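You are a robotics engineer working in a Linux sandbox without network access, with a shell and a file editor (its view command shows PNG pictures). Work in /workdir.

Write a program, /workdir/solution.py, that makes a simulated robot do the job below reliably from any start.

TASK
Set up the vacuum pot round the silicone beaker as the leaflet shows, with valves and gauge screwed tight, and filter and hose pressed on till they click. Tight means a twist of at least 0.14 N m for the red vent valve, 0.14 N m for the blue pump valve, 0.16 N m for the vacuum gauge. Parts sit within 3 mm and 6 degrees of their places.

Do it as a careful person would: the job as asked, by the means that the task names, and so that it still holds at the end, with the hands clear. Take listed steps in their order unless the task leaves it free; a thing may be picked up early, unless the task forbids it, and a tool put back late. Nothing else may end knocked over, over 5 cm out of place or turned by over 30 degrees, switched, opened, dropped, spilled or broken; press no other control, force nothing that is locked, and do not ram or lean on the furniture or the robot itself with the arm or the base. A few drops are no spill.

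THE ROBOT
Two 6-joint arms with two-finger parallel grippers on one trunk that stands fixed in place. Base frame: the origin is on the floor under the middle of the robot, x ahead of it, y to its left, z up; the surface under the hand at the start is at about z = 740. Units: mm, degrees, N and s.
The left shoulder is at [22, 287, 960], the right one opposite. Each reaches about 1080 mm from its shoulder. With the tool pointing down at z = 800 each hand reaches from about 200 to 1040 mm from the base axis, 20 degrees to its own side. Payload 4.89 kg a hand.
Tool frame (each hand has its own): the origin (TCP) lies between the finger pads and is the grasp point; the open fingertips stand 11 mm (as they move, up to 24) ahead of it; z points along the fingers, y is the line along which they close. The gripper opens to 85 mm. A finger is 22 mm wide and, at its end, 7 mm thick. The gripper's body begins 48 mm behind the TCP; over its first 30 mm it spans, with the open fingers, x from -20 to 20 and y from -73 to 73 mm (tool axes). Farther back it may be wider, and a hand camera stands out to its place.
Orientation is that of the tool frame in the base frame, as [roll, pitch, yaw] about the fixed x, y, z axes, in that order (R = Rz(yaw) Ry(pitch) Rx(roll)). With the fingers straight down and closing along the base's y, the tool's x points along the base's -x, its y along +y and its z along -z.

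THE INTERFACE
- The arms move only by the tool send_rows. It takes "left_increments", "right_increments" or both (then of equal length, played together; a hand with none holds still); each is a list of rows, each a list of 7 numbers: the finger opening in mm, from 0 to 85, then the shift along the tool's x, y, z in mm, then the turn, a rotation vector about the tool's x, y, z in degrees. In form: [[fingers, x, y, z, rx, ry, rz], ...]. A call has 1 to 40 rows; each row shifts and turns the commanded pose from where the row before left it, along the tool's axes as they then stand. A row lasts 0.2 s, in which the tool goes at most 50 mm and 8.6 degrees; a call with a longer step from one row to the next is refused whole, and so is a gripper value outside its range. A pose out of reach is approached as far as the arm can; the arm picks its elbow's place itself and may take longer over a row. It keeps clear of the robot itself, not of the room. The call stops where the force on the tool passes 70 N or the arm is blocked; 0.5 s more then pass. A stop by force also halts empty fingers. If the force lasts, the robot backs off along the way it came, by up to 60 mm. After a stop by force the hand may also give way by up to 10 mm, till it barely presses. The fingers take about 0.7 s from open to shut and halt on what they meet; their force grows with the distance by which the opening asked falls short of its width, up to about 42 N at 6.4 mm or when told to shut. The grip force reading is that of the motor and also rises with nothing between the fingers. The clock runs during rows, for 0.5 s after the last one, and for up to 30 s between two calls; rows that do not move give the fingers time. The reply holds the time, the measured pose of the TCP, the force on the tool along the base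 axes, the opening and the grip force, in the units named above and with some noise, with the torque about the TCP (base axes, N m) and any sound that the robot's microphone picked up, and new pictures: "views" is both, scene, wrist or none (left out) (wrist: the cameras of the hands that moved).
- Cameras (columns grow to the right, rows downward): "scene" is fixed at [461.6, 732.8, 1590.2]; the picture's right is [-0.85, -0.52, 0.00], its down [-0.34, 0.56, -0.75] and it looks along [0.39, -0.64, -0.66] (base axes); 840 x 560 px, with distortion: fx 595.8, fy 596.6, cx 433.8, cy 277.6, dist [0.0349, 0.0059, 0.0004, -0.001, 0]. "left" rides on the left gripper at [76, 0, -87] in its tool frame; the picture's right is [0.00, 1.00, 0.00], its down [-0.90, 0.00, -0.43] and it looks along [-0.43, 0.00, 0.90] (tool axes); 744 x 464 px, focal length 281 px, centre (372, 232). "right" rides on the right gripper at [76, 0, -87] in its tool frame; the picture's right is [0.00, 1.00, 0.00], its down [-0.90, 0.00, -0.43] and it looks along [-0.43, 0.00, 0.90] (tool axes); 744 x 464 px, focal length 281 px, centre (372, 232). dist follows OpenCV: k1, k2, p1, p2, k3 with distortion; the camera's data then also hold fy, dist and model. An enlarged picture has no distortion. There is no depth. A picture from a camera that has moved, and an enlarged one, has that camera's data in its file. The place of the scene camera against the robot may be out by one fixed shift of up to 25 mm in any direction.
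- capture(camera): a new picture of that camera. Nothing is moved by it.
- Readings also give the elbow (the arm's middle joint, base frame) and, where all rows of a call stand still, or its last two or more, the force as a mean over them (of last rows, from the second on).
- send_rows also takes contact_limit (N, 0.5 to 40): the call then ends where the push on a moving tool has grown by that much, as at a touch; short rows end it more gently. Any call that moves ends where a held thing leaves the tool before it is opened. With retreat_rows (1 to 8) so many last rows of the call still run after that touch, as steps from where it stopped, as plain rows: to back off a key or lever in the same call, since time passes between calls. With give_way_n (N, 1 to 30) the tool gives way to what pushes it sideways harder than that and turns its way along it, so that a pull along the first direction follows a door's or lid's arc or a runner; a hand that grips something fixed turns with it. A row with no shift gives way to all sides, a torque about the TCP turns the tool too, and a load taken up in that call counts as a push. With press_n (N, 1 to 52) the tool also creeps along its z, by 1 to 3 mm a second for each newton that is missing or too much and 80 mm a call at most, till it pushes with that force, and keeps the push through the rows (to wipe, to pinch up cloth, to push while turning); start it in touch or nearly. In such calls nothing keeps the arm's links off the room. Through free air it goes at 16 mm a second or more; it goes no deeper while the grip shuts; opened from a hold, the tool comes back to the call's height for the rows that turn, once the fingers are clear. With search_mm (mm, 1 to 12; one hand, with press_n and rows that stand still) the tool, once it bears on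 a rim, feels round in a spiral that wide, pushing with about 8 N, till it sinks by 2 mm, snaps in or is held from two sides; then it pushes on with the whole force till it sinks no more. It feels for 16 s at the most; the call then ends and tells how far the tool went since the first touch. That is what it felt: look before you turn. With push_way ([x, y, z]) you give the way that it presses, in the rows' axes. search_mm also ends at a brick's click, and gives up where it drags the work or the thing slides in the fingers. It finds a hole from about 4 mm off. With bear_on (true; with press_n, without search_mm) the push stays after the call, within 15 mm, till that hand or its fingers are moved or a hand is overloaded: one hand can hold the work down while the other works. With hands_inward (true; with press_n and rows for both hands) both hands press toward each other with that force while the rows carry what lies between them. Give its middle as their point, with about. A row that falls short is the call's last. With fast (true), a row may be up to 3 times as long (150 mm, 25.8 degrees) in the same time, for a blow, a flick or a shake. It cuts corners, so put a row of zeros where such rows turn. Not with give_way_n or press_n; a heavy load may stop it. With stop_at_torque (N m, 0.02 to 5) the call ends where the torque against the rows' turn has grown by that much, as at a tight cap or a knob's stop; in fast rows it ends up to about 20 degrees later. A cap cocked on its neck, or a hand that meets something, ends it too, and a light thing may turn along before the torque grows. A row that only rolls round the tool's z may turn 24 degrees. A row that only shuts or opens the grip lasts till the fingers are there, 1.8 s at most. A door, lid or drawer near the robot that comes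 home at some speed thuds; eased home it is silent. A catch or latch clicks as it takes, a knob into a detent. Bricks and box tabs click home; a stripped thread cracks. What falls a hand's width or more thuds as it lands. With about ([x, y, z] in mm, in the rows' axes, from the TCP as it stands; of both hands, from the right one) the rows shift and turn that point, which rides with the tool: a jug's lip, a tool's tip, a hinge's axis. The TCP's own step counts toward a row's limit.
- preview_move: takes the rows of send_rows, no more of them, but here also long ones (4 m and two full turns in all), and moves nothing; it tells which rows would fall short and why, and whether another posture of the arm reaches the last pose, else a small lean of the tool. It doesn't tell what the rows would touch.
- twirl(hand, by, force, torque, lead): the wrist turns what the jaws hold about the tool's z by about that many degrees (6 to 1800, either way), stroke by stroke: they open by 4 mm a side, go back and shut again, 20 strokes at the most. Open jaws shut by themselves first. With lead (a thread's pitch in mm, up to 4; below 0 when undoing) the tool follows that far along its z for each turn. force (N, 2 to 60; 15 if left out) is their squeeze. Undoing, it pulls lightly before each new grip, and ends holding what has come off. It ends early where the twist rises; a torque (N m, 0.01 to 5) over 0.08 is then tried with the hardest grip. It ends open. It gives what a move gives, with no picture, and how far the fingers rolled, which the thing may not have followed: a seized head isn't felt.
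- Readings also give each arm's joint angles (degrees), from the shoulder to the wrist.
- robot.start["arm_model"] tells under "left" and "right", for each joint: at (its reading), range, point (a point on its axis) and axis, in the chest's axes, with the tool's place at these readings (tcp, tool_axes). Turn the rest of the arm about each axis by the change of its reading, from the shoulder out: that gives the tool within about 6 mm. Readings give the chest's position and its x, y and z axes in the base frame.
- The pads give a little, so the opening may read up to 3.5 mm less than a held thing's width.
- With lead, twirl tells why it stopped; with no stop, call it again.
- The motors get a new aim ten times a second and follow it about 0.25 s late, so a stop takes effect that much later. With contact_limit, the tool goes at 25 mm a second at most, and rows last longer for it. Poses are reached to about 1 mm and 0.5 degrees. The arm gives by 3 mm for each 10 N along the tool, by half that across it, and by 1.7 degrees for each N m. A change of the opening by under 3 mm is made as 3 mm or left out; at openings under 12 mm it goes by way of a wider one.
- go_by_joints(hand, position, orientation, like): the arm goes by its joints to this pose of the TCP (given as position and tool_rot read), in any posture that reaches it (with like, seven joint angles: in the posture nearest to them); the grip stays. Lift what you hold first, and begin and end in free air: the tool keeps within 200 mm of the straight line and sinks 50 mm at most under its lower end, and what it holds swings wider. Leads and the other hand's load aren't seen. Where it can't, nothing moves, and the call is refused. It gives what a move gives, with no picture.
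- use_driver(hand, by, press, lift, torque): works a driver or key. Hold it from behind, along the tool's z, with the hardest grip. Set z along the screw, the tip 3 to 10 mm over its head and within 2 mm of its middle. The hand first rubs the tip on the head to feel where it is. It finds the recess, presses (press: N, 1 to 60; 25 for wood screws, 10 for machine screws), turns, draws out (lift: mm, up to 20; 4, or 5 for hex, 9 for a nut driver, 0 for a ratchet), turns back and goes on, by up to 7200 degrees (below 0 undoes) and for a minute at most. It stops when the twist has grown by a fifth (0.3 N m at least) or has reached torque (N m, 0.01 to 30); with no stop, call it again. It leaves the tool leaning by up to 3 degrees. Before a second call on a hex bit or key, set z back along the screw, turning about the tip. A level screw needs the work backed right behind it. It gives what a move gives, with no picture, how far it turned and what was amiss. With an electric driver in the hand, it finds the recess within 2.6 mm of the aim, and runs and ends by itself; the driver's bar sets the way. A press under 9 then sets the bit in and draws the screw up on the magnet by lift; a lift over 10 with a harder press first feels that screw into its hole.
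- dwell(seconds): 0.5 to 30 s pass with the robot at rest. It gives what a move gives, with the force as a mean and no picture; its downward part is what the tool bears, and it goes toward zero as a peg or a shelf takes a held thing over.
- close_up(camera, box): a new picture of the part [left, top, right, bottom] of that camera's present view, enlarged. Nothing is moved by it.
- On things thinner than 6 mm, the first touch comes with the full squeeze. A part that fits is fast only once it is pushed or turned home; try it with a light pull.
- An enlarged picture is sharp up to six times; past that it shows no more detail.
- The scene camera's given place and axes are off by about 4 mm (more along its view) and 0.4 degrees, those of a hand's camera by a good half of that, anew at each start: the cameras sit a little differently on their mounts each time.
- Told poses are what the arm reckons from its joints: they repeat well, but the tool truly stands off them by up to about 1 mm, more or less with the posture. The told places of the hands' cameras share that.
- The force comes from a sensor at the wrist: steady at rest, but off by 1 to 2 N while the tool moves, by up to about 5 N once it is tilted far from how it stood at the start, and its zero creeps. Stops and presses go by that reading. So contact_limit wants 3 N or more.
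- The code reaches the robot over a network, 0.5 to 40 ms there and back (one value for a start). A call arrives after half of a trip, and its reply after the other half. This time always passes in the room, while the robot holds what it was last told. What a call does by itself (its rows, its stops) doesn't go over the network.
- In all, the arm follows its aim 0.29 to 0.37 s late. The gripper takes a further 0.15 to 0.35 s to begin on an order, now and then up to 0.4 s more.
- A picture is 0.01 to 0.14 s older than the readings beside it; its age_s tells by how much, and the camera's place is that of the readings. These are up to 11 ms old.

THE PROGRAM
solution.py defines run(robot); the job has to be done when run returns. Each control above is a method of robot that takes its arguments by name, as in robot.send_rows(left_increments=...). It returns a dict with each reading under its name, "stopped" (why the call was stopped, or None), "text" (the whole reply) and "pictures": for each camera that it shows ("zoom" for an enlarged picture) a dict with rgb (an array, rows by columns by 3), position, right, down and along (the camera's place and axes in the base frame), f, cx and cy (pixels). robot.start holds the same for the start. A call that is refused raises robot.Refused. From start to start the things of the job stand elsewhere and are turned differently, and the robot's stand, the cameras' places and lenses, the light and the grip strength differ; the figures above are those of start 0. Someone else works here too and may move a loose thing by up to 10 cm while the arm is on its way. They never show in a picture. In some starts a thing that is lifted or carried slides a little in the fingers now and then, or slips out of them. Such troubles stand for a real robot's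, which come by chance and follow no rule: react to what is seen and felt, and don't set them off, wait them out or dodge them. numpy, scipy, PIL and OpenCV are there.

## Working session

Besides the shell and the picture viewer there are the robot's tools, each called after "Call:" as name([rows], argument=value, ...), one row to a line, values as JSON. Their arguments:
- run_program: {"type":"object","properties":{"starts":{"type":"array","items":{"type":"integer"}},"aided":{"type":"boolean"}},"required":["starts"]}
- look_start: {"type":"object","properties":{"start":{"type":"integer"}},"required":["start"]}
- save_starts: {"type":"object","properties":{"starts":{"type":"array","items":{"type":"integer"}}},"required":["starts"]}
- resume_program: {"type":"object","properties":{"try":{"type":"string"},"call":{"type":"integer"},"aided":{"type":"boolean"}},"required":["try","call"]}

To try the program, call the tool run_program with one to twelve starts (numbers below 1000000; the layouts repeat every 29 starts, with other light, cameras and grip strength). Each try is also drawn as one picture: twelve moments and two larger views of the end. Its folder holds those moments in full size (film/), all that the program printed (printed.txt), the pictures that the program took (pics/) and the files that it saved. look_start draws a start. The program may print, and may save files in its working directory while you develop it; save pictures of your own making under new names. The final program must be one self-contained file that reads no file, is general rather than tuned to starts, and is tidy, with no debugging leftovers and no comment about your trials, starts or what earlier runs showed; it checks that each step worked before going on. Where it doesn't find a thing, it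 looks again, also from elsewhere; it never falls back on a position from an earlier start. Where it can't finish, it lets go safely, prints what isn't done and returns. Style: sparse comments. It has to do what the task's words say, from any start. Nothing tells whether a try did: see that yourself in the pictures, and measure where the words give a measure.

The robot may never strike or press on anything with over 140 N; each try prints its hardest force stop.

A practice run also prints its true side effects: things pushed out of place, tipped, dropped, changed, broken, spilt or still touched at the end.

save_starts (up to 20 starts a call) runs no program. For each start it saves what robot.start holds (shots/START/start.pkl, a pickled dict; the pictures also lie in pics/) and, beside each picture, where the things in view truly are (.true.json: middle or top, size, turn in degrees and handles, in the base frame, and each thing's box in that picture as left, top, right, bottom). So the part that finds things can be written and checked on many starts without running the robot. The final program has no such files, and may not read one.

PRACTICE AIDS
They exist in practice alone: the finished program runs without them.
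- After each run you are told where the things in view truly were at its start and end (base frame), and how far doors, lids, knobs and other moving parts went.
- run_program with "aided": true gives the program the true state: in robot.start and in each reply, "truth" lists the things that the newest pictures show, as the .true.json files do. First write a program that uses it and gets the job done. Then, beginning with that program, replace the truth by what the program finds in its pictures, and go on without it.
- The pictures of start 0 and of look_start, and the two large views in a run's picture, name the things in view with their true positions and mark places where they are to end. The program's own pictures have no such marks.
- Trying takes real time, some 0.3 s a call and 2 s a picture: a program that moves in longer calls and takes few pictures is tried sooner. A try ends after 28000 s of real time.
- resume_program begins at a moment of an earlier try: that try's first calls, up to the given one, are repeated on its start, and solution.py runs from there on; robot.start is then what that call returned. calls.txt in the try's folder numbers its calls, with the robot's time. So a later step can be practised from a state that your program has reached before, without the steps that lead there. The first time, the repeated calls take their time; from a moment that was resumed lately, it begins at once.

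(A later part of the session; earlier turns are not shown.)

```bash
cd /workdir; ls shots/1 shots/1/pics; cat > /tmp/a.py <<'E'
import json,pickle,glob,numpy as np
from PIL import Image
for s in range(29):
    th={}
    for c in ('scene','left','right'):
        for t in json.load(open(f'shots/{s}/pics/000_{c}.true.json'))['things']: th[t['name']]=t
    st=pickle.load(open(f'shots/{s}/start.pkl','rb'))
    print(s,'L',st['left_position'],'R',st['right_position'],'chest',st['chest position'],'cam',st['pictures']['scene']['position'])
    print('   ',' | '.join(f"{n.split()[-1] if 'valve' not in n else n.split()[0]} {int(t['centre'][0])},{int(t['centre'][1])},{int(t['foot_top_z'][0])} y{int(t['yaw'])} t{t['tilt']}" for n,t in th.items()))
    print('   ',[tuple(int(v) for v in t['size']) for t in th.values()])
E
python3 /tmp/a.py
```

```text
shots/1:
pics
start.pkl

shots/1/pics:
000_left.json
000_left.png
000_left.true.json
000_right.json
000_right.png
000_right.true.json
000_scene.json
000_scene.png
000_scene.true.json
0 L [441.8, 172.3, 1235.6] R [591.9, -324.4, 1164.2] chest [0.1, -0.1, 960.0] cam [ 461.6  732.8 1590.2]
    pot 787,30,878 y-92 t0 | beaker 633,115,878 y71 t0 | gasket 940,270,878 y-90 t0 | lid 712,385,878 y-22 t0 | red 940,-144,878 y129 t90 | blue 616,-77,878 y-62 t90 | gauge 893,-247,878 y138 t0 | filter 719,-233,878 y106 t90 | coupler 766,-227,875 y166 t90 | block 855,-170,878 y-90 t0
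    [(236, 177, 102), (57, 57, 80), (195, 195, 18), (177, 177, 43), (27, 27, 54), (27, 27, 54), (47, 47, 39), (19, 19, 36), (19, 30, 36), (80, 60, 14)]
1 L [552.7, 227.9, 1156.5] R [503.5, -246.1, 1218.8] chest [-0.1, -0.0, 960.0] cam [ 555.2  661.5 1749.9]
    pot 652,29,878 y-94 t0 | beaker 695,-183,878 y8 t0 | gasket 880,325,878 y-91 t0 | lid 667,313,878 y-97 t0 | red 735,-248,878 y177 t90 | blue 598,-200,878 y153 t90 | gauge 929,-165,878 y-57 t0 | filter 872,-280,878 y-145 t90 | coupler 858,-42,878 y-10 t0
    [(236, 177, 102), (57, 57, 80), (195, 195, 18), (177, 177, 43), (27, 27, 54), (27, 27, 54), (47, 47, 39), (19, 19, 36), (19, 30, 36)]
2 L [539.5, 153.2, 1150.1] R [525.0, -195.2, 1154.4] chest [-0.0, -0.0, 960.0] cam [ 461.1  816.2 2041.3]
    pot 792,34,878 y-90 t0 | beaker 638,-177,878 y-96 t0 | gasket 940,270,878 y-90 t0 | lid 707,338,878 y-145 t0 | red 712,-257,878 y-87 t90 | blue 978,-198,878 y176 t90 | gauge 654,24,878 y-105 t0 | filter 633,-60,878 y-108 t90 | coupler 814,-261,877 y-135 t90 | block 855,-170,878 y-90 t0
    [(236, 177, 102), (57, 57, 80), (195, 195, 18), (177, 177, 43), (27, 27, 54), (27, 27, 54), (47, 47, 39), (19, 19, 36), (19, 30, 36), (80, 60, 14)]
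3 L [519.6, 209.9, 1168.8] R [493.3, -266.3, 1210.9] chest [0.1, 0.0, 959.9] cam [ 628.8  632.8 1800. ]
    pot 735,8,878 y-166 t0 | beaker 652,-176,878 y-173 t0 | gasket 935,290,878 y-87 t0 | lid 705,304,878 y1 t0 | red 648,-256,878 y167 t90 | blue 1023,-75,878 y129 t90 | gauge 751,-224,878 y124 t0 | filter 891,-252,878 y157 t90 | coupler 921,-196,878 y114 t90
    [(236, 177, 102), (57, 57, 80), (195, 195, 18), (177, 177, 43), (27, 27, 54), (27, 27, 54), (47, 47, 39), (19, 19, 36), (19, 30, 36)]
4 L [505.9, 240.5, 1190.2] R [493.7, -264.1, 1220.0] chest [0.1, 0.0, 960.2] cam [ 435.3  672.8 1750. ]
    pot 743,59,878 y-94 t0 | beaker 584,-144,878 y-142 t0 | gasket 890,320,878 y-90 t0 | lid 668,437,878 y98 t0 | red 756,-207,878 y160 t90 | blue 604,-2,878 y-78 t90 | gauge 922,-97,878 y26 t0 | filter 673,-194,878 y-94 t90 | coupler 672,-125,876 y166 t90
    [(236, 177, 102), (57, 57, 80), (195, 195, 18), (177, 177, 43), (27, 27, 54), (27, 27, 54), (47, 47, 39), (19, 19, 36), (19, 30, 36)]
5 L [502.6, 247.4, 1201.6] R [444.1, -167.3, 1227.3] chest [0.1, 0.1, 960.1] cam [ 428.8 -330.9 1814.4]
    pot 655,30,878 y-89 t0 | beaker 809,-69,878 y138 t0 | gasket 859,377,878 y102 t0 | lid 624,370,878 y178 t0 | red 740,212,878 y131 t90 | blue 609,-211,878 y-152 t90 | gauge 941,-84,878 y35 t0 | filter 939,-186,878 y69 t90 | coupler 827,46,878 y8 t90
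    [(236, 177, 102), (57, 57, 80), (195, 195, 18), (177, 177, 43), (27, 27, 54), (27, 27, 54), (47, 47, 39), (19, 19, 36), (19, 30, 36)]
6 L [586.5, 300.7, 1144.6] R [454.3, -139.0, 1214.5] chest [0.2, 0.0, 959.9] cam [ 187.6 -826.9 1762.2]
    pot 663,104,878 y179 t0 | beaker 636,-45,878 y35 t0 | gasket 870,353,878 y-88 t0 | lid 633,329,878 y-26 t0 | red 604,-195,878 y-148 t90 | blue 538,-108,878 y-34 t90 | gauge 625,-127,878 y7 t0 | filter 766,-40,878 y170 t90 | coupler 922,-41,878 y-12 t90
    [(236, 177, 102), (57, 57, 80), (195, 195, 18), (177, 177, 43), (27, 27, 54), (27, 27, 54), (47, 47, 39), (19, 19, 36), (19, 30, 36)]
7 L [459.6, 117.0, 1217.1] R [508.6, -235.5, 1222.6] chest [0.1, 0.0, 960.0] cam [ 466.4  844.6 1554. ]
    pot 651,28,878 y20 t0 | beaker 713,-190,878 y-90 t0 | gasket 890,270,878 y-90 t0 | lid 665,296,878 y-106 t0 | red 567,-266,878 y140 t90 | blue 627,-174,878 y82 t90 | gauge 965,-186,878 y165 t0 | filter 833,29,878 y-142 t90 | coupler 842,-254,878 y-145 t90
    [(236, 177, 102), (57, 57, 80), (195, 195, 18), (177, 177, 43), (27, 27, 54), (27, 27, 54), (47, 47, 39), (19, 19, 36), (19, 30, 36)]
8 L [487.1, 277.0, 1217.7] R [436.1, -186.6, 1244.3] chest [0.1, -0.1, 960.1] cam [ 422.9 -556.  1593.9]
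    pot 812,23,878 y-89 t0 | beaker 611,-84,878 y-145 t0 | gasket 927,279,878 y-89 t0 | lid 707,328,878 y-101 t0 | red 666,157,878 y-99 t90 | blue 977,-171,878 y-138 t90 | gauge 670,11,878 y84 t0 | filter 764,-223,878 y-88 t90 | coupler 780,-148,878 y-152 t90
    [(236, 177, 102), (57, 57, 80), (195, 195, 18), (177, 177, 43), (27, 27, 54), (27, 27, 54), (47, 47, 39), (19, 19, 36), (19, 30, 36)]
9 L [371.9, 110.8, 1240.1] R [486.5, -278.0, 1172.1] chest [0.1, 0.0, 959.9] cam [ 268.8  553.3 1699.8]
    pot 775,30,878 y-90 t0 | beaker 641,-236,878 y56 t0 | gasket 935,277,878 y-87 t0 | lid 688,327,878 y116 t0 | red 786,-186,878 y-151 t90 | blue 654,-43,878 y-99 t90 | gauge 716,-134,878 y-67 t0 | filter 775,-117,878 y101 t90 | coupler 753,-252,878 y61 t90
    [(236, 177, 102), (57, 57, 80), (195, 195, 18), (177, 177, 43), (27, 27, 54), (27, 27, 54), (47, 47, 39), (19, 19, 36), (19, 30, 36)]
10 L [446.8, 159.3, 1216.3] R [440.1, -176.8, 1248.2] chest [-0.1, -0.1, 960.1] cam [ 274.3  870.5 1973.6]
    pot 687,171,878 y71 t0 | beaker 999,-142,878 y154 t0 | gasket 930,324,878 y-86 t0 | lid 704,437,878 y85 t0 | red 688,-221,878 y-48 t90 | blue 861,32,874 y-130 t85 | gauge 711,-55,878 y149 t0 | filter 634,-42,878 y-172 t90 | coupler 876,-204,877 y-46 t90
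    [(236, 177, 102), (57, 57, 80), (195, 195, 18), (177, 177, 43), (27, 27, 54), (27, 27, 54), (47, 47, 39), (19, 19, 36), (19, 30, 36)]
11 L [450.1, 149.3, 1210.8] R [499.3, -254.0, 1166.2] chest [-0.1, -0.2, 960.0] cam [ 493.8 -425.4 1753.8]
    pot 670,39,878 y95 t0 | beaker 666,-156,878 y73 t0 | gasket 890,270,878 y-90 t0 | lid 642,311,878 y130 t0 | red 815,-259,878 y-173 t90 | blue 586,-250,878 y-177 t90 | gauge 933,-110,878 y-99 t0 | filter 909,11,878 y92 t90 | coupler 890,-243,878 y130 t90 | block 805,-170,878 y-90 t0
    [(236, 177, 102), (57, 57, 80), (195, 195, 18), (177, 177, 43), (27, 27, 54), (27, 27, 54), (47, 47, 39), (19, 19, 36), (19, 30, 36), (80, 60, 14)]
12 L [451.1, 146.7, 1240.5] R [511.1, -230.3, 1171.3] chest [-0.1, -0.1, 960.0] cam [ 152.1 1019.8 1755.4]
    pot 807,85,878 y91 t0 | beaker 661,-118,878 y179 t0 | gasket 940,320,878 y-90 t0 | lid 696,366,878 y-60 t0 | red 635,-211,878 y-160 t90 | blue 661,21,878 y121 t90 | gauge 755,-156,878 y-170 t0 | filter 927,-163,878 y70 t90 | coupler 962,-83,876 y97 t90
    [(236, 177, 102), (57, 57, 80), (195, 195, 18), (177, 177, 43), (27, 27, 54), (27, 27, 54), (47, 47, 39), (19, 19, 36), (19, 30, 36)]
13 L [513.6, 224.7, 1147.9] R [438.3, -181.4, 1227.8] chest [0.2, -0.1, 959.8] cam [ 409.6 -311.5 1794.1]
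    pot 724,61,878 y-89 t0 | beaker 630,-121,878 y-165 t0 | gasket 876,364,878 y-83 t0 | lid 649,302,878 y87 t0 | red 724,-182,878 y-43 t90 | blue 568,149,878 y22 t90 | gauge 924,-189,878 y138 t0 | filter 559,-186,878 y-20 t90 | coupler 618,-199,876 y-21 t90
    [(236, 177, 102), (57, 57, 80), (195, 195, 18), (177, 177, 43), (27, 27, 54), (27, 27, 54), (47, 47, 39), (19, 19, 36), (19, 30, 36)]
14 L [482.7, 285.4, 1185.0] R [455.7, -132.2, 1216.4] chest [0.0, -0.0, 959.8] cam [ 300.7 -778.3 1944.6]
    pot 725,80,878 y-90 t0 | beaker 709,-118,878 y-6 t0 | gasket 890,320,878 y-90 t0 | lid 663,350,878 y1 t0 | red 557,-168,878 y120 t90 | blue 555,-221,878 y-36 t90 | gauge 899,-94,878 y164 t0 | filter 709,-194,878 y-113 t90 | coupler 597,4,878 y-41 t90
    [(236, 177, 102), (57, 57, 80), (195, 195, 18), (177, 177, 43), (27, 27, 54), (27, 27, 54), (47, 47, 39), (19, 19, 36), (19, 30, 36)]
15 L [492.4, 268.4, 1237.0] R [460.4, -112.9, 1198.3] chest [-0.0, -0.0, 960.0] cam [ 490.1 -652.6 1507.2]
    pot 745,75,878 y-93 t0 | beaker 692,-157,878 y-142 t0 | gasket 890,320,878 y-90 t0 | lid 656,339,878 y-37 t0 | red 606,158,878 y6 t90 | blue 607,29,878 y74 t90 | gauge 894,-180,878 y115 t0 | filter 581,-156,878 y-95 t90 | coupler 959,-44,878 y-40 t90
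    [(236, 177, 102), (57, 57, 80), (195, 195, 18), (177, 177, 43), (27, 27, 54), (27, 27, 54), (47, 47, 39), (19, 19, 36), (19, 30, 36)]
16 L [478.6, 292.1, 1233.0] R [526.8, -191.7, 1193.2] chest [0.1, 0.2, 959.8] cam [ 489.  1037.8 1928.8]
    pot 718,180,878 y-93 t0 | beaker 639,8,878 y10 t0 | gasket 936,388,878 y-89 t0 | lid 715,424,878 y98 t0 | red 713,3,878 y80 t90 | blue 758,-71,878 y-128 t90 | gauge 863,81,878 y-139 t0 | filter 758,-152,878 y124 t90 | coupler 690,-137,875 y102 t90
    [(236, 177, 102), (57, 57, 80), (195, 195, 18), (177, 177, 43), (27, 27, 54), (27, 27, 54), (47, 47, 39), (19, 19, 36), (19, 30, 36)]
17 L [505.4, 242.1, 1178.9] R [531.3, -177.6, 1178.9] chest [0.2, 0.1, 959.8] cam [ 632.   850.5 1516.4]
    pot 736,67,878 y-95 t0 | beaker 598,-140,878 y-132 t0 | gasket 889,336,878 y-90 t0 | lid 648,367,878 y-154 t0 | red 797,-236,878 y-59 t90 | blue 599,120,878 y-143 t90 | gauge 881,-204,878 y-104 t0 | filter 680,-121,878 y-45 t90 | coupler 873,-79,877 y9 t90 | block 805,-120,878 y-89 t0
    [(236, 177, 102), (57, 57, 80), (195, 195, 18), (177, 177, 43), (27, 27, 54), (27, 27, 54), (47, 47, 39), (19, 19, 36), (19, 30, 36), (80, 60, 14)]
18 L [489.7, 272.0, 1229.1] R [449.2, -152.0, 1235.1] chest [-0.1, -0.1, 960.1] cam [ 248.6 -611.8 1494.9]
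    pot 737,23,878 y-97 t0 | beaker 804,-269,878 y-75 t0 | gasket 890,270,878 y-90 t0 | lid 645,313,878 y36 t0 | red 605,92,878 y-88 t90 | blue 574,-264,878 y176 t90 | gauge 711,-165,878 y-87 t0 | filter 653,-218,878 y115 t90 | coupler 582,-85,877 y-20 t90
    [(236, 177, 102), (57, 57, 80), (195, 195, 18), (177, 177, 43), (27, 27, 54), (27, 27, 54), (47, 47, 39), (19, 19, 36), (19, 30, 36)]
19 L [532.1, 175.7, 1187.5] R [450.0, -150.9, 1222.6] chest [-0.1, -0.1, 959.9] cam [ 433.6 -329.7 1801.2]
    pot 705,84,878 y-93 t0 | beaker 649,-98,878 y-41 t0 | gasket 890,320,878 y-90 t0 | lid 652,404,878 y-35 t0 | red 795,-210,878 y105 t90 | blue 739,-130,878 y97 t90 | gauge 595,-200,878 y124 t0 | filter 666,-193,878 y7 t90 | coupler 909,-174,875 y-61 t90
    [(236, 177, 102), (57, 57, 80), (195, 195, 18), (177, 177, 43), (27, 27, 54), (27, 27, 54), (47, 47, 39), (19, 19, 36), (19, 30, 36)]
20 L [515.5, 220.4, 1185.4] R [503.2, -246.7, 1187.1] chest [-0.1, 0.1, 960.1] cam [ 621.8  769.5 1569. ]
    pot 783,33,878 y-87 t0 | beaker 630,100,878 y32 t0 | gasket 936,279,878 y-92 t0 | lid 683,295,878 y171 t0 | red 777,-177,875 y-137 t88 | blue 688,-210,878 y73 t90 | gauge 862,-222,878 y98 t0 | filter 931,-215,878 y3 t90 | coupler 714,-143,878 y135 t90
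    [(236, 177, 102), (57, 57, 80), (195, 195, 18), (177, 177, 43), (27, 27, 54), (27, 27, 54), (47, 47, 39), (19, 19, 36), (19, 30, 36)]
21 L [499.4, 253.7, 1215.7] R [510.3, -231.2, 1209.3] chest [-0.0, 0.1, 960.0] cam [ 458.9 -665.8 1527.2]
    pot 775,30,878 y-90 t0 | beaker 634,-18,878 y-86 t0 | gasket 927,286,878 y-90 t0 | lid 718,272,878 y-176 t0 | red 791,-218,878 y-83 t90 | blue 634,58,878 y27 t90 | gauge 640,-92,878 y174 t0 | filter 718,-202,878 y-4 t90 | coupler 935,-69,878 y-102 t90
    [(236, 177, 102), (57, 57, 80), (195, 195, 18), (177, 177, 43), (27, 27, 54), (27, 27, 54), (47, 47, 39), (19, 19, 36), (19, 30, 36)]
22 L [603.6, 254.6, 1149.2] R [440.4, -175.7, 1241.1] chest [-0.2, 0.1, 960.1] cam [ 477.3 -524.7 1697.7]
    pot 715,24,878 y-90 t0 | beaker 790,-291,878 y-19 t0 | gasket 890,270,878 y-90 t0 | lid 667,413,878 y-9 t0 | red 576,-51,878 y177 t90 | blue 669,-172,875 y-35 t90 | gauge 743,-172,878 y-108 t0 | filter 839,-54,876 y-128 t90 | coupler 598,-186,878 y19 t90
    [(236, 177, 102), (57, 57, 80), (195, 195, 18), (177, 177, 43), (27, 27, 54), (27, 27, 54), (47, 47, 39), (19, 19, 36), (19, 30, 36)]
23 L [544.5, 236.6, 1199.1] R [527.9, -188.0, 1167.2] chest [-0.1, -0.0, 960.0] cam [ 316.4  825.2 1490.7]
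    pot 759,57,878 y-89 t0 | beaker 613,114,878 y36 t0 | gasket 890,320,878 y-90 t0 | lid 661,366,878 y-116 t0 | red 598,14,878 y-32 t90 | blue 626,-66,878 y119 t90 | gauge 978,-142,878 y64 t0 | filter 588,-200,878 y-90 t90 | coupler 674,-186,877 y137 t85 | block 809,-121,878 y-94 t0
    [(236, 177, 102), (57, 57, 80), (195, 195, 18), (177, 177, 43), (27, 27, 54), (27, 27, 54), (47, 47, 39), (19, 19, 36), (19, 30, 36), (80, 60, 14)]
24 L [530.5, 182.2, 1163.8] R [489.9, -272.0, 1233.9] chest [-0.0, -0.0, 960.1] cam [ 467.1 1100.6 1754.1]
    pot 697,100,878 y-1 t0 | beaker 673,-131,878 y-26 t0 | gasket 882,317,878 y-87 t0 | lid 659,350,878 y-92 t0 | red 832,-202,874 y1 t90 | blue 954,-78,878 y-144 t90 | gauge 885,-174,878 y-88 t0 | coupler 762,-201,878 y-53 t90
    [(236, 177, 102), (57, 57, 80), (195, 195, 18), (177, 177, 43), (27, 27, 54), (27, 27, 54), (47, 47, 39), (19, 30, 36)]
25 L [453.7, 137.6, 1227.0] R [527.0, -283.9, 1197.1] chest [0.0, 0.1, 960.0] cam [ 461.   809.7 2053.9]
    pot 794,27,878 y-86 t0 | beaker 665,-166,878 y-100 t0 | gasket 940,270,878 y-90 t0 | lid 708,340,878 y-100 t0 | red 954,-227,878 y-63 t90 | blue 646,67,878 y97 t90 | gauge 654,-75,878 y84 t0 | filter 839,-262,878 y-31 t90 | coupler 642,-246,878 y165 t90
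    [(236, 177, 102), (57, 57, 80), (195, 195, 18), (177, 177, 43), (27, 27, 54), (27, 27, 54), (47, 47, 39), (19, 19, 36), (19, 30, 36)]
26 L [451.0, 147.0, 1237.3] R [527.4, -190.2, 1192.2] chest [0.0, 0.2, 959.9] cam [ 255.  1065.9 1727.5]
    pot 780,27,878 y-91 t0 | beaker 636,-40,878 y163 t0 | gasket 936,299,878 y-92 t0 | lid 702,309,878 y-86 t0 | red 609,-280,878 y40 t90 | blue 743,-144,878 y38 t90 | gauge 769,-229,878 y-166 t0 | filter 625,-142,878 y105 t90 | coupler 961,-48,878 y-46 t90
    [(236, 177, 102), (57, 57, 80), (195, 195, 18), (177, 177, 43), (27, 27, 54), (27, 27, 54), (47, 47, 39), (19, 19, 36), (19, 30, 36)]
27 L [505.0, 243.7, 1180.4] R [444.8, -165.7, 1219.3] chest [-0.1, 0.0, 959.9] cam [ 390.   830.1 1630.1]
    pot 725,130,878 y-90 t0 | beaker 566,258,878 y-65 t0 | gasket 877,374,878 y-87 t0 | lid 624,434,878 y120 t0 | red 594,69,878 y-127 t90 | blue 645,-173,878 y169 t90 | gauge 738,-28,878 y-1 t0 | filter 621,-77,878 y38 t90 | coupler 736,-102,878 y70 t90
    [(236, 177, 102), (57, 57, 80), (195, 195, 18), (177, 177, 43), (27, 27, 54), (27, 27, 54), (47, 47, 39), (19, 19, 36), (19, 30, 36)]
28 L [516.3, 217.9, 1192.1] R [506.8, -240.1, 1234.0] chest [0.1, -0.2, 960.1] cam [ 323.9 -649.6 1548.4]
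    pot 726,23,878 y-92 t0 | beaker 657,-166,878 y-91 t0 | gasket 872,329,878 y-91 t0 | lid 658,314,878 y178 t0 | red 583,-136,878 y-142 t90 | blue 590,4,878 y138 t90 | gauge 681,-255,878 y-154 t0 | filter 788,-266,878 y-13 t90 | coupler 858,-259,878 y-164 t90
    [(236, 177, 102), (57, 57, 80), (195, 195, 18), (177, 177, 43), (27, 27, 54), (27, 27, 54), (47, 47, 39), (19, 19, 36), (19, 30, 36)]
```

```bash
cd /workdir; mkdir -p v; cat > /tmp/m.py <<'E'
from PIL import Image, ImageDraw
for k,rng in enumerate([range(1,7),range(7,13),range(13,19),range(19,25)]):
    im=Image.new('RGB',(1680,1680))
    for i,s in enumerate(rng):
        a=Image.open(f'shots/{s}/pics/000_scene.png').convert('RGB'); ImageDraw.Draw(a).text((5,5),str(s),fill='yellow')
        im.paste(a,((i%2)*840,(i//2)*560))
    im.save(f'v/m{k}.png')
E
python3 /tmp/m.py
```

```text
(no output)
```

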